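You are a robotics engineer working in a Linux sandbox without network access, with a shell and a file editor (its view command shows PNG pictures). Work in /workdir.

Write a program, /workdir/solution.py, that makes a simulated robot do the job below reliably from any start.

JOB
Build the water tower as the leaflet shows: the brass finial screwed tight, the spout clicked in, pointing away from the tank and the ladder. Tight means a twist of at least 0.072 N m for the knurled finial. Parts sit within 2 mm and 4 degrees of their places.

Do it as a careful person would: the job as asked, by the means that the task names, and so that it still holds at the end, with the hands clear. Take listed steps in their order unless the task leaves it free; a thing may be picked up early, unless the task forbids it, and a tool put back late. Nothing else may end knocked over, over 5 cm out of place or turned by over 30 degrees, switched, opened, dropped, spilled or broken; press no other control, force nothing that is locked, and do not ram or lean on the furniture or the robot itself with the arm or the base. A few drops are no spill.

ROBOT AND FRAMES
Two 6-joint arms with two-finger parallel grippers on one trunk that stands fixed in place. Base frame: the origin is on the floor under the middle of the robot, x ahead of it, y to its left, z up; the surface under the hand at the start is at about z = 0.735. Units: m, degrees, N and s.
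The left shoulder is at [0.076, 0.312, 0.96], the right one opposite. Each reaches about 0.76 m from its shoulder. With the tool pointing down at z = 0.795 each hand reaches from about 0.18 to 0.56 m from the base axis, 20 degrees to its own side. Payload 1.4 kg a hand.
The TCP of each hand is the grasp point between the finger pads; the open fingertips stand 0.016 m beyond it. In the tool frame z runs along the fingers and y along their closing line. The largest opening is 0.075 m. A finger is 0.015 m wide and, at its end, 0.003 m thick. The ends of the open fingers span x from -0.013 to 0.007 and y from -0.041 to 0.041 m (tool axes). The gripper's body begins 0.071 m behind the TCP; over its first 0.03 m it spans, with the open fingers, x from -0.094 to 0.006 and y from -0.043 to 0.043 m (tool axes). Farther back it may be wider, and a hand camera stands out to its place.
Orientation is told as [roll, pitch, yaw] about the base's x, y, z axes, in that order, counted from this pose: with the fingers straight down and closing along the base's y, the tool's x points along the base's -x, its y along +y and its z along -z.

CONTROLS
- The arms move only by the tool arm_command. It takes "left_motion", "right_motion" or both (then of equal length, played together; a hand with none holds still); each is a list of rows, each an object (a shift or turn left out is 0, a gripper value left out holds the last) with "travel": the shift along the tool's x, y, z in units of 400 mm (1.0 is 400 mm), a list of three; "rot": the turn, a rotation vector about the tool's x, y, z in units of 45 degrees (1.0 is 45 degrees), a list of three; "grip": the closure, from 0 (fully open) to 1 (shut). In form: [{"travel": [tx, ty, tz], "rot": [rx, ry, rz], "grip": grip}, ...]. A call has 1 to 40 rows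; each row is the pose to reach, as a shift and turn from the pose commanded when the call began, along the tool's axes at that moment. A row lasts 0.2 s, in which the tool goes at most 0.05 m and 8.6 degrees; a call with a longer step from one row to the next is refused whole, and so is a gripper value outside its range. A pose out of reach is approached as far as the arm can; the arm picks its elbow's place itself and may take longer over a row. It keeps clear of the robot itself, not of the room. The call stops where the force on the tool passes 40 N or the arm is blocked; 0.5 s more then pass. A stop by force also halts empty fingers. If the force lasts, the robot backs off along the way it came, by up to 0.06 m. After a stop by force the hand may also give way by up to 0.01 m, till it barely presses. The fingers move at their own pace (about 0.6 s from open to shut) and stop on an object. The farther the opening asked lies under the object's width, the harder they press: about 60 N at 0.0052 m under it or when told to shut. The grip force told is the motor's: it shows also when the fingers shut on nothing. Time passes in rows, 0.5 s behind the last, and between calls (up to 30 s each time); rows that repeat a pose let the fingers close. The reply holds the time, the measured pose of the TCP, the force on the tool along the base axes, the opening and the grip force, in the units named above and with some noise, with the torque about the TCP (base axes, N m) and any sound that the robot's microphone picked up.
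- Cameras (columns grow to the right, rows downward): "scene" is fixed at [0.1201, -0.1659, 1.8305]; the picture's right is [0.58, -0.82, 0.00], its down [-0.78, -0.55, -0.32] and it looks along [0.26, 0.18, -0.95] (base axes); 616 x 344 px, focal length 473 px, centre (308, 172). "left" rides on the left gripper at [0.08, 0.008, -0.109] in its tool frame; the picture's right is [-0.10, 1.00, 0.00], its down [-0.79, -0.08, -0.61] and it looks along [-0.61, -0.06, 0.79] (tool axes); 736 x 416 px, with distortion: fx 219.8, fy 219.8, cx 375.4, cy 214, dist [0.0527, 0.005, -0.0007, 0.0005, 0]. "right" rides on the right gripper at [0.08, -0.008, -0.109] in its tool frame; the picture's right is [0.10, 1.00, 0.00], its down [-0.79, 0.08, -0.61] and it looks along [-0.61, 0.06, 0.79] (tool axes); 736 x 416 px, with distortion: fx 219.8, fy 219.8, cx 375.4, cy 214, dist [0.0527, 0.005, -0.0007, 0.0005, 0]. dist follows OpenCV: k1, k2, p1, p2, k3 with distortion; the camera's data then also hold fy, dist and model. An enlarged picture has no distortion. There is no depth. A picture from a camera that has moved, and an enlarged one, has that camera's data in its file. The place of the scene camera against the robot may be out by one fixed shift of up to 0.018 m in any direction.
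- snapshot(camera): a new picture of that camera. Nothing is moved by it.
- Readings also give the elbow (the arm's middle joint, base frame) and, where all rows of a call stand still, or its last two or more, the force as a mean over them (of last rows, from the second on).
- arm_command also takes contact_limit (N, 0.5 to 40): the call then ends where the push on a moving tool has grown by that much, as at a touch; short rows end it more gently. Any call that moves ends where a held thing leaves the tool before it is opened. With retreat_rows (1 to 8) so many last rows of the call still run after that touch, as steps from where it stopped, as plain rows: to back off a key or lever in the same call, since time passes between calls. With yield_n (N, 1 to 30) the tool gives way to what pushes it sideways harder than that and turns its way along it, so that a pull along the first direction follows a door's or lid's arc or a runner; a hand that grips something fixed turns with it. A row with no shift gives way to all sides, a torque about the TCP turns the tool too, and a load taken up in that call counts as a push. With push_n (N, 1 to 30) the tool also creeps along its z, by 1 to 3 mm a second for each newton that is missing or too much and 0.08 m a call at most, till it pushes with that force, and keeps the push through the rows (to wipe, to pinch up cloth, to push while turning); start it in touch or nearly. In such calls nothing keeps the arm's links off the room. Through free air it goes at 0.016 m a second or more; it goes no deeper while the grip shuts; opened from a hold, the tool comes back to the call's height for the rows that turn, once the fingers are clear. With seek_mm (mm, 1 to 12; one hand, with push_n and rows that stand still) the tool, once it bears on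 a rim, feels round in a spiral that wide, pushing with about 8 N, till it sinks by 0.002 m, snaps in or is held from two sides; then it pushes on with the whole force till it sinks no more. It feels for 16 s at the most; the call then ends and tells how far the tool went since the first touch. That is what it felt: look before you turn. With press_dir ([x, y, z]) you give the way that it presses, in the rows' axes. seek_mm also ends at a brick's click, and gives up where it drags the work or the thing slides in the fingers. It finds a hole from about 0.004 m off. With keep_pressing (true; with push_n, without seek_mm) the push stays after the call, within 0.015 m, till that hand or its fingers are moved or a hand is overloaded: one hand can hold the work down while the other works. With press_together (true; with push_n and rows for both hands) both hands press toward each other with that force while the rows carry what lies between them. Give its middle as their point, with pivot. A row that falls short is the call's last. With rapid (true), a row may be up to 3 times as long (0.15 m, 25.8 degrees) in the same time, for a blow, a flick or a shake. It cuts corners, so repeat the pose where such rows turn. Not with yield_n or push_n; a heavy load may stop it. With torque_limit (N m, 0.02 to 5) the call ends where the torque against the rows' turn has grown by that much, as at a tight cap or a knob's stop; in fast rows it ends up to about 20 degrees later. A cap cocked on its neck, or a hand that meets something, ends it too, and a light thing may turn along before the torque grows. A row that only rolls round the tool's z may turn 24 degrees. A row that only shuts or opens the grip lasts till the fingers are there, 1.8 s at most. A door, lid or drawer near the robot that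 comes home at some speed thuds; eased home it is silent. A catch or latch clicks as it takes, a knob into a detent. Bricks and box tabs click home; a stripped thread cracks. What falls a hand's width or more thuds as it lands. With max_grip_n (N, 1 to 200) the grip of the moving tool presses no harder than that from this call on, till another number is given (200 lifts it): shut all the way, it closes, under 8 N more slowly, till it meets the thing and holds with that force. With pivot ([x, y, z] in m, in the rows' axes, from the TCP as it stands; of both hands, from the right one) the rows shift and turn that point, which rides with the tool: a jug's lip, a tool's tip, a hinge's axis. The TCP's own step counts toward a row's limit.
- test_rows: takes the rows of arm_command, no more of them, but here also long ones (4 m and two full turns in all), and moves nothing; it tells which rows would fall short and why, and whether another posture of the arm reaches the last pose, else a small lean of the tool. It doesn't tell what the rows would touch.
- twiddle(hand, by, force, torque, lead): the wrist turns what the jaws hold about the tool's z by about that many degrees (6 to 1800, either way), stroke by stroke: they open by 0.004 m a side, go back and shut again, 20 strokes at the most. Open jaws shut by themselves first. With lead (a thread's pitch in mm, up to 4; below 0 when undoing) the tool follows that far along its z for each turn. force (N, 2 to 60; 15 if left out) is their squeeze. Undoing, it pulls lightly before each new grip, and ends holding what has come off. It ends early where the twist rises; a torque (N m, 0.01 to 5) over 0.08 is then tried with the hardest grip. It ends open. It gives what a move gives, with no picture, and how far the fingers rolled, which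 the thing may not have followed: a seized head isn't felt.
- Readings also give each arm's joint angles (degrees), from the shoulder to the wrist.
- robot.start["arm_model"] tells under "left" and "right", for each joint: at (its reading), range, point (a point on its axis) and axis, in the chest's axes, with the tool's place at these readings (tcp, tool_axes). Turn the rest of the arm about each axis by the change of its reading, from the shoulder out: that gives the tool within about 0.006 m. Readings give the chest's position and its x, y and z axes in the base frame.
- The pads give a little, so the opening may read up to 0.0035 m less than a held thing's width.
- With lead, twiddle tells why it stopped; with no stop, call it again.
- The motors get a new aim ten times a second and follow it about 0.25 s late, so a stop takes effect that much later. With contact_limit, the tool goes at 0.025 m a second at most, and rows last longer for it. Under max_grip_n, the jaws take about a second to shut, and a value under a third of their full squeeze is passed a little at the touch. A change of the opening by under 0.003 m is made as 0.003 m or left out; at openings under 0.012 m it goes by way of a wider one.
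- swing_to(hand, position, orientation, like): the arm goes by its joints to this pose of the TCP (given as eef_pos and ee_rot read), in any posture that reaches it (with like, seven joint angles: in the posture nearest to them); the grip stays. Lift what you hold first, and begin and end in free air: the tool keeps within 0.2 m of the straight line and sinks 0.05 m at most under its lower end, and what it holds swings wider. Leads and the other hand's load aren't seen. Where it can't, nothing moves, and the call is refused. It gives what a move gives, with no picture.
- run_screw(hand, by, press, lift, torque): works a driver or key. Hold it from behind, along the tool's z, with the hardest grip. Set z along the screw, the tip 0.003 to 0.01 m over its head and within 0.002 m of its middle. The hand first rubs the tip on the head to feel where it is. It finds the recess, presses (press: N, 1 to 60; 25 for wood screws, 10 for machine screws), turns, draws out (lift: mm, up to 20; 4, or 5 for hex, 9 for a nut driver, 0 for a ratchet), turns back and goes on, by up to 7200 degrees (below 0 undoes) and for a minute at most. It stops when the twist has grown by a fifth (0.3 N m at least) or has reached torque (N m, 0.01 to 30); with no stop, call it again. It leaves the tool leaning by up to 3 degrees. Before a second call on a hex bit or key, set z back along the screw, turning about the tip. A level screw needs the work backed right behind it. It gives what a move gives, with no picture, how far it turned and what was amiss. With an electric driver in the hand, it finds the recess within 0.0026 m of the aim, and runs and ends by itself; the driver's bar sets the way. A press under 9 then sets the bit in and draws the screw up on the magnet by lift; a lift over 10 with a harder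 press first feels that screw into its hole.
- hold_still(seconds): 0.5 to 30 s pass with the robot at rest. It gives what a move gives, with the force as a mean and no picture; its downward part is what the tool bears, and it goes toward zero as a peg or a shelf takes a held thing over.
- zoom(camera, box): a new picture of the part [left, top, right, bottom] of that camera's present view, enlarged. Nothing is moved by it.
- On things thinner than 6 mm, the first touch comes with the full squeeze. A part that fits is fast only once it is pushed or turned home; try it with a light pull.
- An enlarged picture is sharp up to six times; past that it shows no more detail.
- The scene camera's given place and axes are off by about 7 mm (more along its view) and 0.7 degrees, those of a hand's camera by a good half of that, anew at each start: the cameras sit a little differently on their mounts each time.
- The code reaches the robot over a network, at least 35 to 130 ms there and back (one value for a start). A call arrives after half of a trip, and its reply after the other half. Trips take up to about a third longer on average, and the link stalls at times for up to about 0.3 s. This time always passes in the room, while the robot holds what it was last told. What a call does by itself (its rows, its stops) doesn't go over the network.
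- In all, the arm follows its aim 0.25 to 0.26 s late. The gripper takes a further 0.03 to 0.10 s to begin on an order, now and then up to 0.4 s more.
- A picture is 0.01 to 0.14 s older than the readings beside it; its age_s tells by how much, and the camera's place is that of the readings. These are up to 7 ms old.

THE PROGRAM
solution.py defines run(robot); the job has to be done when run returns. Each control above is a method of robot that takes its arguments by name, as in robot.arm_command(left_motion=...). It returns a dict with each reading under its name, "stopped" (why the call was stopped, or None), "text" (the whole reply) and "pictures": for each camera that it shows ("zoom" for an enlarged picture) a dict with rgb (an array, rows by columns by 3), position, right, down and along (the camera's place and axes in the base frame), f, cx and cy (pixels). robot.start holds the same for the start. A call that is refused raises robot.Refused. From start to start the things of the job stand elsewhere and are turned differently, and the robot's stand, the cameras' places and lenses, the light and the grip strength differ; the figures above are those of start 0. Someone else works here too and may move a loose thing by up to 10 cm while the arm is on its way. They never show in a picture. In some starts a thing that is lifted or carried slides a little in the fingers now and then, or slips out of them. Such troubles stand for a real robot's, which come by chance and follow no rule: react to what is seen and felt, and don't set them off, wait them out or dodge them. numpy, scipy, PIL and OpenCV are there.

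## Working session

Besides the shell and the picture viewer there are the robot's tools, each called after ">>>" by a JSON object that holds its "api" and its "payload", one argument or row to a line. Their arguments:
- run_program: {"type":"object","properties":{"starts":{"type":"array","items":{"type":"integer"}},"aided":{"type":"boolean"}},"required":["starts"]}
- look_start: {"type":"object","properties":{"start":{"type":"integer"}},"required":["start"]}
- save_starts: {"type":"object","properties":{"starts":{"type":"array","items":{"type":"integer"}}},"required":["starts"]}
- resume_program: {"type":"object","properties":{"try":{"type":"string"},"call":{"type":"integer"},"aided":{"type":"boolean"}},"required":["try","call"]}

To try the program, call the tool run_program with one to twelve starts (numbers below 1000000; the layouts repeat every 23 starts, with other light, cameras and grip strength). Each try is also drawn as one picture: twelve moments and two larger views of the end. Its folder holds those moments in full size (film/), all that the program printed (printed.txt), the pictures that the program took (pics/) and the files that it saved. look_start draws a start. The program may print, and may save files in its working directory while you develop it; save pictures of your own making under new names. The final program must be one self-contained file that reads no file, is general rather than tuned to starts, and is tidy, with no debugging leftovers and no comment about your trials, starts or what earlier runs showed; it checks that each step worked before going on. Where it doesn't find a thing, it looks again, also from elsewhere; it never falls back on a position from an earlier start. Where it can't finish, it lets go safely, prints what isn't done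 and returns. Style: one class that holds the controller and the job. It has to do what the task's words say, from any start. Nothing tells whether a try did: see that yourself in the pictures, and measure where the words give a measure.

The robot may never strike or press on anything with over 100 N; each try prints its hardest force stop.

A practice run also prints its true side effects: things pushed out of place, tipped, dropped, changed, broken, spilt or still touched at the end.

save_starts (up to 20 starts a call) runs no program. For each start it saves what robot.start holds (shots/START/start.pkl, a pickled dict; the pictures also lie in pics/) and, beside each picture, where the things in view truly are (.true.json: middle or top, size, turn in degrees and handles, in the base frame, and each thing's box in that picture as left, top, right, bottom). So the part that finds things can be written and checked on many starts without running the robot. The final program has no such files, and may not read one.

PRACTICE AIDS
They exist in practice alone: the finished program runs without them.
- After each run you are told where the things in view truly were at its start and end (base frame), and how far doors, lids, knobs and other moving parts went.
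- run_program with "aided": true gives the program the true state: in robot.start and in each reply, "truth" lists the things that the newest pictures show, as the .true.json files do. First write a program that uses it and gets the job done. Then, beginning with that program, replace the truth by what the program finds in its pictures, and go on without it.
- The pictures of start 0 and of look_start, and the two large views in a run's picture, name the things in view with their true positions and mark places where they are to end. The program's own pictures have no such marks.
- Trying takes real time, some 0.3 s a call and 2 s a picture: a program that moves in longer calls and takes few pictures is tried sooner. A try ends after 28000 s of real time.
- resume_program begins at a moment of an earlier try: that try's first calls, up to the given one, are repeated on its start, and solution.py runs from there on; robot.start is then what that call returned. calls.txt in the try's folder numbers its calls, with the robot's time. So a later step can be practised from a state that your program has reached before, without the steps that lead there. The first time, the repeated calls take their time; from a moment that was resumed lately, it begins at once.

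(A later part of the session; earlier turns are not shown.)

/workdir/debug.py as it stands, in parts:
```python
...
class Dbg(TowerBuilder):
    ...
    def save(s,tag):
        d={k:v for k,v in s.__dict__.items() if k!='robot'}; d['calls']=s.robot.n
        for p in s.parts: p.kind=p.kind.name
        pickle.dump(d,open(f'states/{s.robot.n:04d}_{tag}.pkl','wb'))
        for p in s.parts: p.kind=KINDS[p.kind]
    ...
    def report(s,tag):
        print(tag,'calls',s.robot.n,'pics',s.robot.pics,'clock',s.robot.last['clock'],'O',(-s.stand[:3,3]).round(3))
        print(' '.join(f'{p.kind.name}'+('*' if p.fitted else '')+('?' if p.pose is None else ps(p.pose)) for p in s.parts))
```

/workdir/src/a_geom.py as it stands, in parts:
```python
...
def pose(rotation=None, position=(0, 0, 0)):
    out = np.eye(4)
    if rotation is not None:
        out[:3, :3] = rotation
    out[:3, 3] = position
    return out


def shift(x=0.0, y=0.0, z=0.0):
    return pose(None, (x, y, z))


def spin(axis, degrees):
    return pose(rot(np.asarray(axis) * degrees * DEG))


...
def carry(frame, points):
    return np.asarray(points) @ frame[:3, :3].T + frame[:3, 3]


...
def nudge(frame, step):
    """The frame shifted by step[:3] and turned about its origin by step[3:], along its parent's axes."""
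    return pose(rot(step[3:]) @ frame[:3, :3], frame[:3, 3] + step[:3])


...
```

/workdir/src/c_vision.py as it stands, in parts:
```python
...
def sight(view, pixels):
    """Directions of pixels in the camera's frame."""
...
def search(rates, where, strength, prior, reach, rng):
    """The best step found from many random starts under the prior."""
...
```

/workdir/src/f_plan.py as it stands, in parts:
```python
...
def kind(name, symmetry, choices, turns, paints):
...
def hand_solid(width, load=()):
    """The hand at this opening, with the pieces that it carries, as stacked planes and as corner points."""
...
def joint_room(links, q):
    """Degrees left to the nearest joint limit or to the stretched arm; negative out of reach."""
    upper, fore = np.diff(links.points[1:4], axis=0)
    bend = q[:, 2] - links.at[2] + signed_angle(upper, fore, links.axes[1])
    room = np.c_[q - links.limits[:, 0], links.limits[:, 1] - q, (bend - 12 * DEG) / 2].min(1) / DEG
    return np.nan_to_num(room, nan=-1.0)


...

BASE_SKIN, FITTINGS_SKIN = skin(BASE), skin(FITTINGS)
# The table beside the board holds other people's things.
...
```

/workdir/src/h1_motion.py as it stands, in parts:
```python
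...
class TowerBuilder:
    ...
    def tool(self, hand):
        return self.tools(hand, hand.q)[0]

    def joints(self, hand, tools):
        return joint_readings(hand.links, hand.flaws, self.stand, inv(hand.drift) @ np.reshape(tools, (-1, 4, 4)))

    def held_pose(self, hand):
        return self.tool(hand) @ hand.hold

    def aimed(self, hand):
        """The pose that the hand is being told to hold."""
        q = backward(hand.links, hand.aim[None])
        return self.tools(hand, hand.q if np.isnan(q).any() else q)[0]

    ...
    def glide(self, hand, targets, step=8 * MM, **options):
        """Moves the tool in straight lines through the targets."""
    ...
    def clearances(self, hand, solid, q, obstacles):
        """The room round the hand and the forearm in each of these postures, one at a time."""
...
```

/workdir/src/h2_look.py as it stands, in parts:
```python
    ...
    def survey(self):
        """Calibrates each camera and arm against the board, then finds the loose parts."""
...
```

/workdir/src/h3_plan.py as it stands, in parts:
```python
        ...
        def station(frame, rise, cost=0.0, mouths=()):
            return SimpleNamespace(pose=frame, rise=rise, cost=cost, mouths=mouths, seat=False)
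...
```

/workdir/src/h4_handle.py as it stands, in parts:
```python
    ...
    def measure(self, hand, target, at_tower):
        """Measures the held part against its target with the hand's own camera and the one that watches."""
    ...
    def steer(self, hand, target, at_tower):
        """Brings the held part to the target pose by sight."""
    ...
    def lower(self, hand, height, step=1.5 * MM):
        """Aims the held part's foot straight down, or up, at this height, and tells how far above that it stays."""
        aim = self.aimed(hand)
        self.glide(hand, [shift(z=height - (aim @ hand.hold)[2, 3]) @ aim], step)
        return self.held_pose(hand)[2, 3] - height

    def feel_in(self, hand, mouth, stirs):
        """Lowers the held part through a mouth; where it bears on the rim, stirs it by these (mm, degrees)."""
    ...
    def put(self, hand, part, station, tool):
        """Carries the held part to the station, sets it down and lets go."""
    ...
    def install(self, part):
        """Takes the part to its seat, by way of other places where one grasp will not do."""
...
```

```bash
cd /workdir && cat src/h3_plan.py src/h4_handle.py; cat build.py dev.py debug.py
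```

```text
    # ------------------------------------------------------------ planning grasps

    def stations(self, part, relays):
        """Where the part may be taken from or put: its seat first, then its present place, then free places."""
        def station(frame, rise, cost=0.0, mouths=()):
            return SimpleNamespace(pose=frame, rise=rise, cost=cost, mouths=mouths, seat=False)
        seat = station(self.seat_of(part), part.mouths[0] - part.seat[2, 3] + 9 * MM, 0.0, part.mouths)
        seat.seat = True
        out = [seat, station(part.pose, 16 * MM)]
        if not relays:
            return out
        points = self.obstacles(None, part)[0]
        for rest in part.kind.rests:
            upright = rest[2, 2] > 0.9
            if upright and part.kind.name == "spout":
                out += [station(shift(*np.multiply(SPOUT_HOLDER, MM)) @ spin(EZ, yaw), 16 * MM, 0.0, [6 * MM])
                        for yaw in (0, 90, 180, 270)]
            elif upright or part.pose[2, 2] < 0.7 or part.kind.name == "spout":
                yaws = range(0, 360 // part.kind.symmetry, 15) if upright else range(0, 360, 30)
                out += [station(frame, 16 * MM, 0.012 / free) for frame, free in free_places(points, part.kind, rest, yaws)]
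        return out

    def seat_of(self, part):
        if part.kind.name == "spout":
            deck = self.named("deck")
            return deck.pose @ inv(deck.seat) @ part.seat
        return part.seat

    def named(self, name):
        return next(part for part in self.parts if part.kind.name == name)

    def station_cost(self, hand, part, station, tool, width, obstacles, slack):
        """The cost of working at a station with this tool pose, by how close hand and joints come to their limits."""
        raised = shift(z=station.rise) @ tool
        free = [tool, backed_off(tool, 15 * MM), backed_off(tool, HOVER)]
        loaded = between(tool, raised, 22 * MM) + [backed_off(raised, standoff(station))]
        q = self.joints(hand, free + loaded)
        room = joint_room(hand.links, q).min()
        if room < 1 + 3 * slack:
            return np.inf
        points, walls = obstacles
        around = np.vstack([points, carry(station.pose, part.kind.skin)]), walls
        least, clear = (0.2 + slack) * MM, 1.0
        for gap_ in itertools.chain(self.clearances(hand, hand_solid(opening_for(width)), q[:3], around),
                                    self.clearances(hand, hand_solid(width), q[3:], obstacles)):
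            clear = min(clear, gap_)
            if clear < least:
                return np.inf
        return 1.5 * np.exp(-room / 8) + 2 * np.exp(-clear / (1.5 * MM))

    def plan(self, part, relays=False):
        """The next place to take the part from or put it, on the cheapest chain of grasps that ends in its seat."""
        part_kind, hands = part.kind, list(self.hands.values())
        holder = next((hand for hand in hands if hand.part is part), None)
        tools, widths, costs = part_kind.grasps, part_kind.widths, part_kind.costs
        if holder:
            tools, widths, costs = np.vstack([tools, [inv(holder.hold)]]), np.r_[widths, holder.span], np.r_[costs, 0]
        stations, obstacles = self.stations(part, relays), self.obstacles(None, part)
        nodes = grasp_nodes(stations, part_kind.twins, tools, widths)
        count = len(nodes.grasp)
        place, grasp, frames = (np.concatenate([column] * 2) for column in (nodes.place, nodes.grasp, nodes.tools))
        mode = grasp + len(tools) * (np.arange(2 * count) >= count)
        room = np.concatenate([joint_room(hand.links, self.joints(hand, nodes.tools)) for hand in hands])
        cost = np.tile(nodes.cost, 2) + 1.5 * np.exp(-room / 8)
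        held = len(tools) * (1 + hands.index(holder)) - 1 if holder else -1
        keep = (room > 1) & ~((place == 1) & bool(holder)) & ((grasp < len(part_kind.grasps)) | (mode == held))
        place, grasp, mode, frames, cost = (column[keep] for column in (place, grasp, mode, frames, cost))
        checked = np.zeros(len(cost), bool)
        while True:
            chain_, total = cheapest_chain(place, mode, cost, np.tile(costs, 2) + REGRASP_COST, len(stations), held)
            if not relays and total > 2 * REGRASP_COST + 1:
                return self.plan(part, relays=True)
            if not chain_:
                raise RuntimeError(f"no way to grasp the {part_kind.name}")
            if checked[chain_].all():
                n = chain_[0]
                return hands[mode[n] // len(tools)], stations[place[n]], frames[n], widths[grasp[n]]
            for n in chain_:
                if not checked[n]:
                    checked[n] = True
                    cost[n] += self.station_cost(hands[mode[n] // len(tools)], part, stations[place[n]], frames[n],
                                                 widths[grasp[n]], obstacles, 0.0 if mode[n] == held else 1.0)
    # ------------------------------------------------------------ taking and putting

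    @staticmethod
    def around(part, frame, *more):
        """Points that a close picture of the part at this pose should take in."""
        corners = carry(frame, part.kind.box.corners)
        return np.vstack([corners + 8 * MM * sign * axis for sign in (-1, 1) for axis in np.eye(3)] + list(more))

    def find_again(self, hand, part):
        """Finds a part that is not where it was expected, first from where the hand is."""
        part.last_seen, part.pose = part.pose[:3, 3], None
        (view, eye), = self.look(hand)
        self.identify(hand, part, view, eye)
        self.search([part])
        if part.pose is None:
            raise RuntimeError(f"the {part.kind.name} is not to be seen")

    def trim(self, hand, tool, within):
        """Corrects the aim until the tool itself, which trails it, is at this pose."""
        for gain in (0.9, 0.7, 0.6, 0.6):
            error = gap(self.tool(hand), tool)
            if np.linalg.norm(error[:3] * (1, 1, 0.7)) < within and np.linalg.norm(error[3:]) < 0.8 * DEG:
                break
            self.glide(hand, [nudge(self.aimed(hand), gain * error)], 3 * MM)

    def pick(self, hand, part, station, tool, width):
        """Takes the part; gives up, to plan anew, if it proves to be elsewhere."""
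        grasp, planned = inv(part.pose) @ tool, part.pose
        self.park(self.other(hand))
        self.set_jaws(hand, opening_for(width))
        self.go(hand, backed_off(tool, HOVER))
        views = self.look(hand, self.around(part, part.pose))
        if not self.refit(part, views[-1:], spread((2.5, 2.5, 0.6), (0.7, 0.7, 4))):
            return self.find_again(hand, part)
        part.pose = least_spun(part.kind, part.pose, planned)
        moved_by = gap(planned, part.pose)
        if np.linalg.norm(moved_by[:3]) > 4 * MM or np.linalg.norm(moved_by[3:]) > 5 * DEG:
            return
        tool = part.pose @ grasp
        self.glide(hand, [backed_off(tool, 15 * MM)])
        self.glide(hand, [shift(z=1 * MM) @ tool], 4 * MM)
        views = self.look(hand, self.around(part, part.pose), wide=False)
        if not self.refit(part, views, spread((0.8, 0.8, 0.4), (0.3, 0.3, 1.5))):
            self.glide(hand, [backed_off(tool, HOVER)])
            return self.find_again(hand, part)
        part.pose = least_spun(part.kind, part.pose, planned)
        self.trim(hand, part.pose @ grasp, 0.9 * MM)
        tool = self.tool(hand)
        self.set_jaws(hand, 0.0)
        if not width - 4.5 * MM < hand.width < width + 2 * MM:
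            self.set_jaws(hand, opening_for(width))
            self.glide(hand, [backed_off(tool, HOVER)])
            return self.find_again(hand, part)
        # The pads square and centre the part; only its place along them depends on where the tool came to rest.
        hand.part, hand.span = part, width
        hand.hold = nudge(inv(grasp), gap(inv(grasp), inv(tool) @ part.pose) * (1, 0, 1, 0, 1, 0))
        raised = shift(z=station.rise) @ self.aimed(hand)
        self.glide(hand, [raised], 4 * MM)
        self.check_hold(hand, self.look(hand, self.around(part, self.held_pose(hand)), wide=False)[-1])
        self.glide(hand, [backed_off(raised, standoff(station))])

    def check_hold(self, hand, view, always=False):
        """Sees in the hand's own picture whether the part has slid in the fingers; gives the doubt that is left."""
        part, tool = hand.part, self.tool(hand)
        found = fit([view], [(part.kind.body, self.held_pose(hand))], tool[:3, 3],
                    spread((3, 0.3, 3), (0.02, 6, 0.02), tool[:3, :3]),
                    self.blockers([part]) + [(BASE, BOARD_FRAME, 0.0)], limit=320)
        if found.share < 0.5:
            raise RuntimeError(f"the {part.kind.name} is not seen in the fingers")
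        doubt = 2 * found.cov + spread(0.25, (0.02, 0.6, 0.02), tool[:3, :3])
        if always or found.step @ np.linalg.solve(doubt, found.step) > 16:
            hand.hold = inv(tool) @ found.motion @ tool @ hand.hold
        return doubt

    def watch(self, worker, frames, at_tower):
        """Posts the free hand's camera beside the work, where the arms leave room for it."""
        hand, end = self.other(worker), self.post(worker, frames)
        if end is not None:
            self.set_jaws(hand, WIDEST)
            self.travel(hand, end)
            self.look(hand)
            if at_tower:
                self.register(hand, BASE.corners, at_tower)

    def measure(self, hand, target, at_tower):
        """Measures the held part against its target with the hand's own camera and the one that watches."""
        part, watcher = hand.part, self.other(hand)
        focus = self.around(part, self.held_pose(hand), carry(target, part.kind.box.corners * (1.5, 1.5, 0)) - 22 * MM * EZ)
        view, hand_doubt = self.register(hand, focus, at_tower)
        hand_doubt = block_diag(hand_doubt[:3, :3], np.zeros((3, 3)))
        doubt = hand_doubt + self.check_hold(hand, view, always=not watcher.parked)
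        if not watcher.parked:
            view, _ = self.register(watcher, focus, at_tower)
            frame, centre = self.held_pose(hand), pose(None, self.tool(hand)[:3, 3])
            found = fit([view], [(part.kind.body, frame)], centre[:3, 3], doubt,
                        self.blockers([part]) + [(BASE, BOARD_FRAME, 0.0)], limit=320)
            if found.share > 0.45 and found.count > 20:
                hand.drift = nudge(centre, hand_doubt @ np.linalg.solve(doubt, found.step)) @ inv(centre) @ hand.drift
                hand.hold = inv(self.tool(hand)) @ found.motion @ frame

    def steer(self, hand, target, at_tower):
        """Brings the held part to the target pose by sight."""
        for _ in range(3):
            self.measure(hand, target, at_tower)
            target = least_spun(hand.part.kind, target, self.held_pose(hand))
            error = gap(self.held_pose(hand), target)
            self.trim(hand, target @ inv(hand.hold), 0.55 * MM)
            if np.linalg.norm(error[:3]) < 2.5 * MM and np.linalg.norm(error[3:]) < 1.5 * DEG:
                break
        return target

    def lower(self, hand, height, step=1.5 * MM):
        """Aims the held part's foot straight down, or up, at this height, and tells how far above that it stays."""
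        aim = self.aimed(hand)
        self.glide(hand, [shift(z=height - (aim @ hand.hold)[2, 3]) @ aim], step)
        return self.held_pose(hand)[2, 3] - height

    def feel_in(self, hand, mouth, stirs):
        """Lowers the held part through a mouth; where it bears on the rim, stirs it by these (mm, degrees)."""
        for radius, twist in ((0, 0), *stirs):
            if radius or twist:
                self.lower(hand, mouth - 3 * MM)
                aim = self.aimed(hand) @ hand.hold
                ring_ = [shift(radius * MM * np.cos(t), radius * MM * np.sin(t)) @ aim @ spin(EZ, twist * np.sin(2 * t))
                         for t in np.linspace(0, 2 * np.pi, 13)]
                self.glide(hand, [frame @ inv(hand.hold) for frame in ring_ + [aim]], 1.5 * MM)
            if self.lower(hand, mouth - 6 * MM) < 2.5 * MM:
                return True
        return False

    def enter(self, hand, station, target):
        """Steers the held part's foot into its first mouth, and feels it through the others, where the rod guides it."""
        mouth = station.mouths[0]
        for attempt in range(4):
            above = self.steer(hand, shift(z=mouth + 6 * MM - target[2, 3]) @ target, station.seat)
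            on_rod = mouth > (ROD_TOP - 1) * MM
            if self.feel_in(hand, mouth, () if on_rod and attempt < 2 else ((1.5, 1), (2.5, 2))):
                break
            self.lower(hand, mouth + 6 * MM, 3 * MM)
        else:
            raise RuntimeError(f"the {hand.part.kind.name} does not go in")
        target = shift(z=target[2, 3] - above[2, 3]) @ above
        for mouth in station.mouths[1:]:
            self.lower(hand, mouth + 3 * MM, 6 * MM)
            self.trim(hand, shift(z=mouth + 3 * MM - target[2, 3]) @ target @ inv(hand.hold), 0.9 * MM)
            if not self.feel_in(hand, mouth, ((1, 2), (2, 4))):
                raise RuntimeError(f"the {hand.part.kind.name} does not go down")
        return target

    def put(self, hand, part, station, tool):
        """Carries the held part to the station, sets it down and lets go."""
        target, hold = tool @ hand.hold, hand.hold
        self.go(hand, backed_off(shift(z=station.rise) @ tool, standoff(station)))
        self.check_hold(hand, self.look(hand, self.around(part, self.held_pose(hand)))[-1])
        slid = gap(hold, hand.hold)
        if np.linalg.norm(slid[:3]) > 4 * MM or np.linalg.norm(slid[3:]) > 5 * DEG:
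            return
        if len(station.mouths):
            self.watch(hand, [shift(z=station.mouths[0] + 3 * MM - target[2, 3]) @ target, target], station.seat)
        self.glide(hand, [shift(z=station.rise) @ target @ inv(hand.hold)])
        if len(station.mouths):
            self.lower(hand, station.mouths[0] + 6 * MM, 4 * MM)
            target = self.enter(hand, station, target)
        else:
            self.lower(hand, target[2, 3] + 4 * MM, 4 * MM)
            self.steer(hand, shift(z=3 * MM) @ target, False)
        if self.held_pose(hand)[2, 3] > target[2, 3] + 4 * MM:
            self.lower(hand, target[2, 3] + 3 * MM, 6 * MM)
        self.lower(hand, target[2, 3] - 1.5 * MM)
        self.release(hand, target)
        self.inspect(hand, part, station, target)

    def release(self, hand, frame):
        hand.part.pose, tool = frame, self.tool(hand)
        self.set_jaws(hand, opening_for(hand.span))
        hand.part = None
        self.glide(hand, [backed_off(tool, 15 * MM)], 5 * MM)
        self.glide(hand, [backed_off(tool, HOVER)])

    def inspect(self, hand, part, station, target):
        """Sees where the part has come to rest, and whether that is its seat."""
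        focus = self.around(part, target, carry(target, part.kind.box.corners * (1.5, 1.5, 0)) - 22 * MM * EZ)
        views = [self.register(h, focus, station.seat)[0] for h in self.hands.values() if not h.parked]
        if not self.refit(part, views, spread((1.5, 1.5, 3), (2, 2, 3))):
            return self.find_again(hand, part)
        part.pose = least_spun(part.kind, part.pose, target)
        error = gap(part.pose, target)
        part.fitted = station.seat and np.linalg.norm(error[:3]) < 1.8 * MM and np.linalg.norm(error[3:]) < 3 * DEG

    def install(self, part):
        """Takes the part to its seat, by way of other places where one grasp will not do."""
        for _ in range(12):
            if part.fitted:
                return
            hand, station, tool, width = self.plan(part)
            if hand.part:
                self.put(hand, part, station, tool)
            else:
                self.pick(hand, part, station, tool, width)
        raise RuntimeError(f"the {part.kind.name} could not be fitted")
import glob,os
def source():
    out=''
    for f in sorted(glob.glob('/workdir/src/*.py')):
        t=open(f).read().strip('\n')+'\n'
        out+=('' if not out else '\n' if t.startswith(' ') or '00_head' in last else '\n\n')+t; last=f
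    return out
if __name__=='__main__': open('/workdir/solution.py','w').write(source())
import glob, pickle, sys, os, time, json
from build import source
import linecache
_S=source(); linecache.cache['<all>']=(len(_S),None,_S.splitlines(True),'<all>'); exec(compile(_S,'<all>','exec'),globals())
from mont import mont
np.set_printoptions(precision=3,suppress=True,linewidth=170)
def draw(view,eye,things,blockers=(),scale=1,col=(0,255,0),im=None,crop=None,gamma=0.75):
    if im is None:
        im=(255*(np.clip(view.image[...,::-1],0,255)/255)**gamma).astype(np.uint8)
        im=cv2.resize(im,None,fx=scale,fy=scale,interpolation=cv2.INTER_CUBIC)
    e=outline(view,eye,things,blockers,limit=1500,spacing=5/scale)
    for u in e.pixels:
        c=(u+0.5)*scale-0.5
        if scale>1: cv2.circle(im,(int(round(c[0]*16)),int(round(c[1]*16))),12,col,-1,cv2.LINE_AA,4)
        else: im[int(round(c[1])),int(round(c[0]))]=col
    if crop is not None and len(e.pixels):
        lo=np.maximum((e.pixels.min(0)-crop)*scale,0).astype(int); hi=((e.pixels.max(0)+crop)*scale).astype(int)
        im=im[lo[1]:hi[1],lo[0]:hi[0]]
    return im
def fitcam(views,eye,things,cov,blockers=(),**kw):
    f=fit([(v,eye) for v in views],things,eye[:3,3],cov,blockers,**kw)
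    return inv(f.motion)@eye,f
def ortho(view,eye,frame,xr,yr,res,grid=10,gamma=0.7):
    "rectified picture of plane z=0 of frame; mm"
    xs=np.arange(xr[0],xr[1],res);ys=np.arange(yr[0],yr[1],res)
    X,Y=np.meshgrid(xs,ys); P=np.stack([X,Y,0*X],-1)*MM
    im=sample(view.image,project(view,carry(inv(eye)@frame,P)))
    im=(255*(np.clip(im[...,::-1],0,255)/255)**gamma).astype(np.uint8).copy()
    o=im.copy()
    for g in range(int(np.ceil(xr[0]/grid))*grid,int(xr[1]),grid):
        c=int(round((g-xr[0])/res)); cv2.line(o,(c,0),(c,len(ys)),(255,255,255),1); cv2.putText(im,str(g),(c+1,10),0,0.33,(0,0,255),1)
    for g in range(int(np.ceil(yr[0]/grid))*grid,int(yr[1]),grid):
        c=int(round((g-yr[0])/res)); cv2.line(o,(0,c),(len(xs),c),(255,255,255),1); cv2.putText(im,str(g),(1,c-1),0,0.33,(0,0,255),1)
    return cv2.addWeighted(im,0.72,o,0.28,0)
from scipy.spatial import cKDTree
def bundle(build,par,free,views,eyes,covs=None,iters=5,blockers=None,verbose=True,share=None):
    """build(par)->things. views: list of lists of pictures sharing an eye. Fits params and the eyes."""
    par=dict(par); eyes=[e.copy() for e in eyes]; eyes0=[e.copy() for e in eyes]
    for it in range(iters):
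        TH=build(par); ALT=[build({**par,k:par[k]+0.05}) for k in free]
        n=len(free); N=n+6*len(eyes); H=np.eye(N)*1e-6; g=np.zeros(N); H[:n,:n]+=np.eye(n)*0.5; ss=[]
        for j,(vs,eye) in enumerate(zip(views,eyes)):
            bl=blockers(j,eye) if blockers else ()
            for v in vs:
                th,alt=(TH[v.key],[a[v.key] for a in ALT]) if isinstance(TH,dict) else (TH,ALT)
                e=outline(v,eye,th,bl,limit=900,spacing=2)
                if len(e.points)<5: continue
                w,s=edge_candidates(v,e,8)
                wd=max(0.8,3*0.6**it)
                lk=s*np.exp(-0.5*(w/wd)**2); k=lk.argmax(1); r=w[np.arange(len(k)),k]; wt=lk.max(1)
                Jm=np.zeros((len(r),N)); Jm[:,n+6*j:n+6*j+6]=-edge_rates(v,eye,e,eye[:3,3])[:,:6]
                P0=np.vstack([carry(f,b.points) for b,f in th]); idx=cKDTree(P0).query(e.points)[1]
                for a,t2 in enumerate(alt):
                    P1=np.vstack([carry(f,b.points) for b,f in t2])
                    if len(P1)==len(P0): Q=P1[idx]
                    else:
                        T0=np.vstack([b.tangents@f[:3,:3].T for b,f in th])[idx]; T1=np.vstack([b.tangents@f[:3,:3].T for b,f in t2])
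                        i2=cKDTree(np.c_[P1,np.abs(T1)*0.005]).query(np.c_[e.points,np.abs(T0)*0.005])[1]; Q=P1[i2]
                        d=Q-e.points; Q=Q-T0*(d*T0).sum(1)[:,None]
                    Jm[:,a]=((project(v,carry(inv(eye),Q))-e.pixels)*e.normals).sum(1)/0.05
                H+=Jm.T@(Jm*wt[:,None]); g+=Jm.T@(wt*r); ss.append((round(float((wt>0.25).mean()),2),round(float(np.sqrt((wt*r*r).sum()/wt.sum())),2)))
            c=spread(8,3) if covs is None else covs[j]
            sl=slice(n+6*j,n+6*j+6); K=np.linalg.inv(c); H[sl,sl]+=K; g[sl]+=K@gap(eye,eyes0[j])
        d=np.linalg.solve(H,g); C=np.linalg.inv(H)
        for a,k in enumerate(free): par[k]+=d[a]
        eyes=[nudge(e,d[n+6*j:n+6*j+6]) for j,e in enumerate(eyes)]
    if verbose:
        print(' '.join(f'{k}={par[k]:.2f}({np.sqrt(C[a,a]):.2f})' for a,k in enumerate(free))); print(ss)
    return par,eyes
U6=np.array([MM,MM,MM,DEG,DEG,DEG])
NAMES={'boarded pipe shaft':'shaft','timber leg':'leg','plank deck':'deck','stave tank':'tank','conical roof':'roof','ladder':'ladder','knurled finial':'finial','filler spout':'spout'}
def truth_of(i):
    t={}
    for c in ('scene','left','right'):
        for th in json.load(open(f'/workdir/shots/{i}/pics/000_{c}.true.json'))['things']:
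            if th['name'] in NAMES: t[(NAMES[th['name']],tuple(th['centre']))]=th
    lad=[c for (n,c) in t if n=='ladder'][0]
    O=np.array([lad[0]+0.055,lad[1]-0.3,0.744])
    return O,[(n,np.array(c)-O,th['yaw'],th['tilt']) for (n,c),th in t.items()]
from dev import *
import dev, traceback
from offline import desc, true_pose
LOG=[]
class Tap:
    "records the robot's calls"
    def __init__(s,robot): s.r=robot; s.start=robot.start; s.Refused=robot.Refused; s.n=0; s.last=robot.start; s.pics=0
    def __getattr__(s,name):
        def call(**kw):
            r=getattr(s.r,name)(**kw); s.n+=1
            if name in('snapshot','zoom'): s.pics+=1
            else: s.last=r
            if r.get('truth'): s.truth=r['truth']
            for l in r['text'].split('\n'):
                if any(w in l.lower() for w in('sound','click','thud','crack','hear')): print('   SOUND',s.n,l[:200])
            return r
        return call
_fit=dev.fit
CUR=SimpleNamespace(b=None,k=0,f=None)
def say(*a):
    CUR.f.write(f'[{CUR.b.robot.n}] '+' '.join(str(x) for x in a)+'\n'); CUR.f.flush()
def tapfit(views,things,centre,cov,blockers=(),**kw):
    f=_fit(views,things,centre,cov,blockers,**kw)
    if CUR.b is not None:
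        who=[fr.name for fr in traceback.extract_stack()[:-1] if fr.name!='fit_part' and not fr.name.startswith('<')][-1]
        say('  fit',who,f'{f.share:.2f}/{f.count}',(f.step/U6).round(1),'sd',(np.sqrt(np.diag(f.cov))/U6).round(1))
        if who not in('look','identify') or (who=='look')==(f.share<0.5):
          for v,e in views:
            im=draw(v,e,[(b,f.motion@p) for b,p in things],blockers)
            cv2.putText(im,f'{f.share:.2f}',(3,34),0,0.5,(0,255,255),1)
            CUR.k+=1; cv2.imwrite(f'fits/{CUR.b.robot.n:04d}_{CUR.k:03d}_{who}.jpg',im,[1,88])
    return f
dev.fit=tapfit
def ps(T): return f"({T[0,3]*1000:.1f},{T[1,3]*1000:.1f},{T[2,3]*1000:.1f};r{(rotvec(T[:3,:3])/DEG).round(1)})"
class Dbg(TowerBuilder):
    def __init__(s,robot):
        os.makedirs('fits',exist_ok=True); os.makedirs('states',exist_ok=True); CUR.f=open('log.txt','w')
        if 'arm_model' in robot.start and robot.start['clock']==0 or not os.path.exists('/workdir/resume.pkl'):
            super().__init__(Tap(robot))
        else:
            s.__dict__.update(pickle.load(open('/workdir/resume.pkl','rb'))); s.robot=Tap(robot); s.robot.n=s.calls
            for p in s.parts: p.kind=KINDS[p.kind]
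        CUR.b=s
    def save(s,tag):
        d={k:v for k,v in s.__dict__.items() if k!='robot'}; d['calls']=s.robot.n
        for p in s.parts: p.kind=p.kind.name
        pickle.dump(d,open(f'states/{s.robot.n:04d}_{tag}.pkl','wb'))
        for p in s.parts: p.kind=KINDS[p.kind]
    def play(s,hand,aims,**kw):
        who=[fr.name for fr in traceback.extract_stack()[:-1] if fr.name not in('glide','play') and not fr.name.startswith('<')][-1]
        try: return super().play(hand,aims,**kw)
        finally:
            LOG.append((hand.name,backward(hand.links,hand.aim[None])[0],hand.q,hand.force,hand.torque))
            say(who,hand.name[0],f'n{len(aims)} lag',(gap(hand.aim,hand.read)/U6).round(1),'F',hand.force,f'w{hand.width*1000:.1f}',('part '+ps(s.held_pose(hand))) if hand.part else 'tcp '+str((s.tool(hand)[:3,3]/MM).round(1)))
    def plan(s,part,relays=False):
        if not relays: s.save('plan_'+part.kind.name)
        t=time.time(); r=super().plan(part,relays)
        if not relays: say('PLAN',part.kind.name,r[0].name,'put' if r[0].part else 'take',desc(r[2]),ps(r[1].pose),f'w{r[3]*1000:.0f} {time.time()-t:.1f}s')
        return r
    def report(s,tag):
        print(tag,'calls',s.robot.n,'pics',s.robot.pics,'clock',s.robot.last['clock'],'O',(-s.stand[:3,3]).round(3))
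        print(' '.join(f'{p.kind.name}'+('*' if p.fitted else '')+('?' if p.pose is None else ps(p.pose)) for p in s.parts))
```

```bash
cd /workdir && cat exp1.py solution.py mont.py t17.py offline.py; ls runs; ls shots | head -50
```

```text
from debug import *
def rounds(b,h,seat,mouth,lean,push,press,mode,n=6):
    ih=inv(h.hold); R=seat[:3,:3]
    def at(tow,ln,off,z): return pose(rot(np.cross(EZ,tow)*ln*DEG)@R,seat[:3,3]*(1,1,0)+tow*off*MM+EZ*(mouth+z*MM))@ih
    for k in range(n):
        if mode=='diag':
            tow=np.array([(1,1,0),(-1,-1,0),(1,-1,0),(-1,1,0)][k%4],float)
            path=([at(tow,lean,-1,2)] if k==0 else [])+[at(tow,lean,-1,-press),at(tow,lean,push,-press-1),at(tow,lean/2,push/2,-press-3),at(tow,0,0,-8)]
        else:
            path=[at(np.array([np.cos(t),np.sin(t),0])*1.3,lean,push,-press-1) for t in np.linspace(0,2*np.pi,13)*(-1)**k]+[at(EX,0,0,-8)]
            if k==0: path=[at(EX,0,0,-press)]+path
        b.glide(h,path,1.2*MM)
        z=b.held_pose(h)[2,3]/MM
        if z<mouth/MM-4.3: return k+1,z
    return 0,z
def trials(b,h,seat,variants,reps,up=6):
    rng=np.random.default_rng(1); res={v:[] for v in variants}
    for r in range(reps):
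        for v in variants:
            b.glide(h,[shift(z=(6+up)*MM)@seat@inv(h.hold)],2*MM)
            k,z=rounds(b,h,shift(*rng.normal(0,0.6*MM,2))@seat,14*MM,*v); res[v].append(f'{k}({z:.1f})')
            say('TRIAL',v,k,z)
        b.glide(h,[shift(z=(6+up)*MM)@seat@inv(h.hold)],2*MM); h0=h.hold; b.measure(h,seat,True); print('hold change',(gap(h0,h.hold)/U6).round(1))
    for v in variants: print(v,' '.join(res[v]))
class Exp(Dbg):
    def feel_in(s,h,mouth,stirs):
        if mouth>0.1: return super().feel_in(h,mouth,stirs)
        seat=least_spun(h.part.kind,h.part.seat,s.held_pose(h)); s.measure(h,seat,True); s.save('exp')
        trials(s,h,seat,s.variants,4)
        pickle.dump(LOG,open('plays.pkl','wb'))
        raise RuntimeError('done')
import sys; sys.path.insert(0,'/workdir')
from exp1 import *
def run(robot):
    b=Exp(robot); b.variants=[(1.5,4,3,'diag'),(0.8,3,2,'diag'),(1.5,3,2,'cone')]
    try: b.install(b.parts[0])
    except RuntimeError as e: print(e)
import cv2, glob, numpy as np, sys
def mont(fs,cols=2,out='/workdir/view/a.png',scale=1.0,gamma=1.0):
    ims=[cv2.imread(f) if isinstance(f,str) else f for f in fs]
    if scale!=1: ims=[cv2.resize(i,None,fx=scale,fy=scale,interpolation=cv2.INTER_AREA if scale<1 else cv2.INTER_CUBIC) for i in ims]
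    H=max(i.shape[0] for i in ims);W=max(i.shape[1] for i in ims)
    ims=[cv2.copyMakeBorder(i,0,H-i.shape[0],0,W-i.shape[1],0) for i in ims]
    for i,f in zip(ims,fs):
        if isinstance(f,str): cv2.putText(i,f.split('/')[-1][:-4],(3,14),0,0.5,(0,255,255),1)
    while len(ims)%cols: ims.append(ims[0]*0)
    im=np.vstack([np.hstack(ims[k:k+cols]) for k in range(0,len(ims),cols)])
    if gamma!=1: im=(255*(im/255.)**gamma).astype(np.uint8)
    cv2.imwrite(out,im)
if __name__=='__main__':
    a=sys.argv[1:]; kw={}
    while a and '=' in a[0]:
        k,v=a.pop(0).split('='); kw[k]=v if k=='out' else eval(v)
    mont(a,**kw)
from offline import *
for i in eval(sys.argv[1]):
    b=make(i); out=''
    for p in b.parts[:8]:
        t=time.time()
        try:
          for k in range(5):
            h,st,T,w=b.plan(p); h.part=p; h.hold=inv(T)@p.pose; h.span=w; h.width=w
            h2,st,T2,w=b.plan(p)
            if st.seat:
                tg=T2@h.hold; q0=h.q; h.q=b.joints(h,backed_off(shift(z=st.rise)@T2,standoff(st)))[0]; t1=time.time()
                e=b.post(h,[shift(z=st.mouths[0]+3*MM-tg[2,3])@tg,tg]); h.q=q0
                out+=f" | {p.kind.name} x{k+1} {h.name[0]}:{desc(T2)} obs {None if e is None else desc(b.tools(b.other(h),e)[0])} {t1-t:.0f}+{time.time()-t1:.0f}s"
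            h.part=None; p.pose=T2@h.hold; h.width=0.075
            if st.seat: break
        except RuntimeError as e: out+=f' | {p.kind.name} FAIL {e}'; p.pose=p.seat
        for h in b.hands.values(): h.part=None
        p.fitted=True
    print(i,-b.stand[:2,3].round(3),out,flush=True)
from dev import *
def true_pose(n,c,yaw,tilt):
    P=shift(*c)@spin(EZ,yaw)
    if n=='spout': return P@shift(0.0155,0.022)@pose(np.c_[EZ,-EX,-EY])
    if n=='finial': return settled(KINDS[n],P@shift(0,0.0125)@pose(np.c_[EX,EZ,-EY]))
    z=-0.009 if c[2]<0.025 and n=='shaft' else 0
    return shift(c[0],c[1],z)@spin(EZ,yaw+(90 if n=='deck' else 0))
def make(i):
    s=pickle.load(open(f'shots/{i}/start.pkl','rb')); O,T=truth_of(i)
    b=TowerBuilder(SimpleNamespace(start=s)); b.stand=shift(*-O)
    for n,c,y,t in T:
        if n not in('leg','ladder'): b.named(n).pose=true_pose(n,c,y,t)
    for h in b.hands.values():
        side=1 if h.name=='left' else -1
        h.q=backward(h.links,(shift(0.25,side*0.47,1.0)@leaning(side*40,15))[None])[0]
    return b
def desc(T):
    az=heading(np.cross(T[:3,1],EZ)); a=np.array([np.cos(az*DEG),np.sin(az*DEG),0])
    return f"az{az:.0f}/t{np.arctan2(T[:3,2]@a,-T[2,2])/DEG:.0f}"+(f"/l{np.arcsin(T[2,1])/DEG:.0f}" if abs(T[2,1])>0.05 else '')
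def simulate(b,only=None):
    out=[]
    for p in b.parts:
        t=time.time(); s=''
        if only is None or p.kind.name in only:
          try:
            for k in range(5):
                h,st,T,w=b.plan(p); h.part=p; h.hold=inv(T)@p.pose; h.span=w
                h2,st,T2,w=b.plan(p); h.part=None; p.pose=T2@h.hold
                s+=f" {h.name[0]}:{desc(T)}>{desc(T2)}"+(f" w{w*1000:.0f}" if p.kind.name in('ladder','spout') else '')+(f" h{inv(h.hold)[2,3]*1000:.0f}" if st.seat else f"@{st.pose[0,3]*1000:.0f},{st.pose[1,3]*1000:.0f}")
                if st.seat: break
          except RuntimeError as e: s+=' FAIL '+str(e)
          out.append(f"{p.kind.name}{s} ({time.time()-t:.0f}s)")
        for h in b.hands.values(): h.part=None
        p.pose=b.seat_of(p) if p.kind.name!='leg' or p.pose[2,3]<0.004 else p.pose; p.fitted=True
    return out
if __name__=='__main__':
    for i in eval(sys.argv[1]):
        b=make(i); print(i,-b.stand[:2,3],' | '.join(simulate(b,sys.argv[2:] or None)),flush=True)
003_start2
004_start2
005_start0
006_start0
007_start0
008_start0
008_start3
009_start0
009_start3
009_start5
010_start0
010_start3
011_start3
012_start3
0
1
10
11
12
13
14
15
16
17
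18
19
2
20
21
22
23
24
25
3
4
46
5
6
7
8
9
```

View /workdir/start0/pics/000_scene.png

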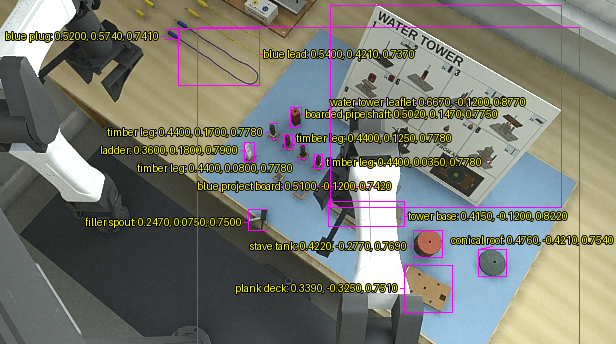

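```bash
cd /workdir && cp -r src src_bak2 && python3 - <<'EOF'
import re
s=open('src/h4_handle.py').read()
a=s.index('    def feel_in(self'); b=s.index('    def put(self')
new='''    def has_sunk(self, hand, target, mouth, at_tower):
        """Whether the held part's foot, aimed well below the mouth, has gone through it: by feel, then by sight."""
        if self.held_pose(hand)[2, 3] > mouth - 3 * MM:
            return False
        self.glide(hand, [self.tool(hand)])
        drift, hold = hand.drift, hand.hold
        self.measure(hand, target, at_tower)
        height = self.held_pose(hand)[2, 3]
        hand.drift, hand.hold = drift, hold
        return height < mouth - 2.8 * MM

    def thread(self, hand, target):
        """Steers the held part's bore over the rod's tip; gives the target, spun as the part is held."""
        top = ROD_TOP * MM
        for attempt in range(4):
            above = self.steer(hand, shift(z=top + 6 * MM - target[2, 3]) @ target, True)
            if attempt > 1:
                self.lower(hand, top - 3 * MM)
                aim = self.aimed(hand)
                self.glide(hand, [shift(2 * MM * np.cos(t), 2 * MM * np.sin(t)) @ aim for t in np.linspace(0, 6.3, 13)] + [aim])
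            if self.lower(hand, top - 6 * MM) < 2.5 * MM:
                return shift(z=target[2, 3] - above[2, 3]) @ above
            self.lower(hand, top + 6 * MM, 3 * MM)
        raise RuntimeError(f"the {hand.part.kind.name} does not go onto the rod")

    def leans(self, hand, target, most):
        """The foot's four corners, nearest to the wrist first, each with how far the part can lean toward it."""
        corners = sorted(carry(pose(target[:3, :3]), [(1, 1, 0), (1, -1, 0)]), key=lambda c: -abs(c @ self.tool(hand)[:3, 2]))
        corners = [sign * np.copysign(1, c @ self.tool(hand)[:3, 2]) * c for c in corners for sign in (-1, 1)]
        solid, obstacles, out = hand_solid(hand.width), self.obstacles(hand), []
        for corner in corners:
            options = most * np.array([1, 0.75, 0.5])
            q = self.joints(hand, [tipped(target, corner, lean, 0.5, 4) @ inv(hand.hold) for lean in options])
            fine = joint_room(hand.links, q) > 1
            fine[fine] = np.fromiter(self.clearances(hand, solid, q[fine], obstacles), float) > 0 if fine.any() else []
            out.append((corner, options[fine.argmax()] if fine.any() else 0.35 * most))
        return out

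    def plug_in(self, hand, target, mouth, at_tower, on_rod):
        """Works a square foot into its socket: leans it, slides its lowest corner into the socket's, and rights it."""
        rim = shift(z=mouth - target[2, 3]) @ target
        back, push = (0.5, 3.5) if on_rod else (1.5, 4.0)
        for _ in range(4):
            self.lower(hand, mouth + 6 * MM, 4 * MM)
            self.steer(hand, shift(z=6 * MM) @ rim, at_tower)
            for k, (corner, lean) in enumerate(self.leans(hand, target, 1.2 if on_rod else 4.0)):
                path = [(lean, -back, 3)] * (k == 0) + [(lean, -back, -3), (lean, push, -4), (lean / 2, push / 2, -6), (0, 0, -8)]
                self.glide(hand, [tipped(rim, corner, *point) @ inv(hand.hold) for point in path], 1.2 * MM)
                if self.has_sunk(hand, target, mouth, at_tower):
                    return
        raise RuntimeError(f"the {hand.part.kind.name} does not go into its socket")

    def onto_pins(self, hand, target, mouth):
        """Lowers the deck over the legs' pins, stirring it where it bears on them."""
        rim = shift(z=mouth - target[2, 3]) @ target
        for radius, twist in ((0, 0), (1, 1.5), (1.5, 3), (2, 4)):
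            self.lower(hand, mouth + 5 * MM, 4 * MM)
            self.steer(hand, shift(z=5 * MM) @ rim, True)
            stir = [shift(radius * MM * np.cos(t), radius * MM * np.sin(t), -3.5 * MM) @ rim @ spin(EZ, twist * np.sin(2 * t))
                    for t in np.linspace(0, 2 * np.pi, 13) if radius]
            path = [shift(z=-3 * MM) @ rim] + stir + [shift(z=-8 * MM) @ rim]
            self.glide(hand, [frame @ inv(hand.hold) for frame in path], 1.2 * MM)
            if self.has_sunk(hand, target, mouth, True):
                return
        raise RuntimeError("the deck does not go onto the legs")

    def enter(self, hand, station, target):
        """Brings the held part through each mouth on the way to its place; gives that place."""
        on_rod = station.mouths[0] == ROD_TOP * MM
        if on_rod:
            self.lower(hand, station.mouths[0] + 6 * MM, 4 * MM)
            target = self.thread(hand, target)
        if hand.part.kind.name == "deck":
            self.onto_pins(hand, target, station.mouths[-1])
        elif station.mouths[-1] != ROD_TOP * MM:
            self.plug_in(hand, target, station.mouths[-1], station.seat, on_rod)
        return target

'''
s=s[:a]+new+s[b:]
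s=s.replace('''            self.lower(hand, station.mouths[0] + 6 * MM, 4 * MM)
            target = self.enter(hand, station, target)
''','''            target = self.enter(hand, station, target)
''')
open('src/h4_handle.py','w').write(s)
s=open('src/f_plan.py').read()
s=s.replace('''BASE_SKIN, FITTINGS_SKIN =''','''def tipped(frame, toward, lean, offset, height):
    """The frame leaned by some degrees and shifted by some millimetres toward a side, and raised."""
    return nudge(frame, np.r_[(offset * toward + height * EZ) * MM, np.cross(EZ, toward) * lean * DEG])


BASE_SKIN, FITTINGS_SKIN =''')
open('src/f_plan.py','w').write(s)
EOF
cat > solution.py <<'EOF'
import sys; sys.path.insert(0,'/workdir')
from debug import *
def run(robot):
    b=Dbg(robot)
    try:
        if not hasattr(b,'calls'): b.survey(); b.report('survey')
        for p in b.parts[:8]:
            if p.pose is None: b.search([p])
            b.install(p)
    except Exception: traceback.print_exc(limit=-3,file=sys.stdout)
    b.save('end'); b.report('end')
EOF
python3 -c "import debug"
```

```text
(no output)
```

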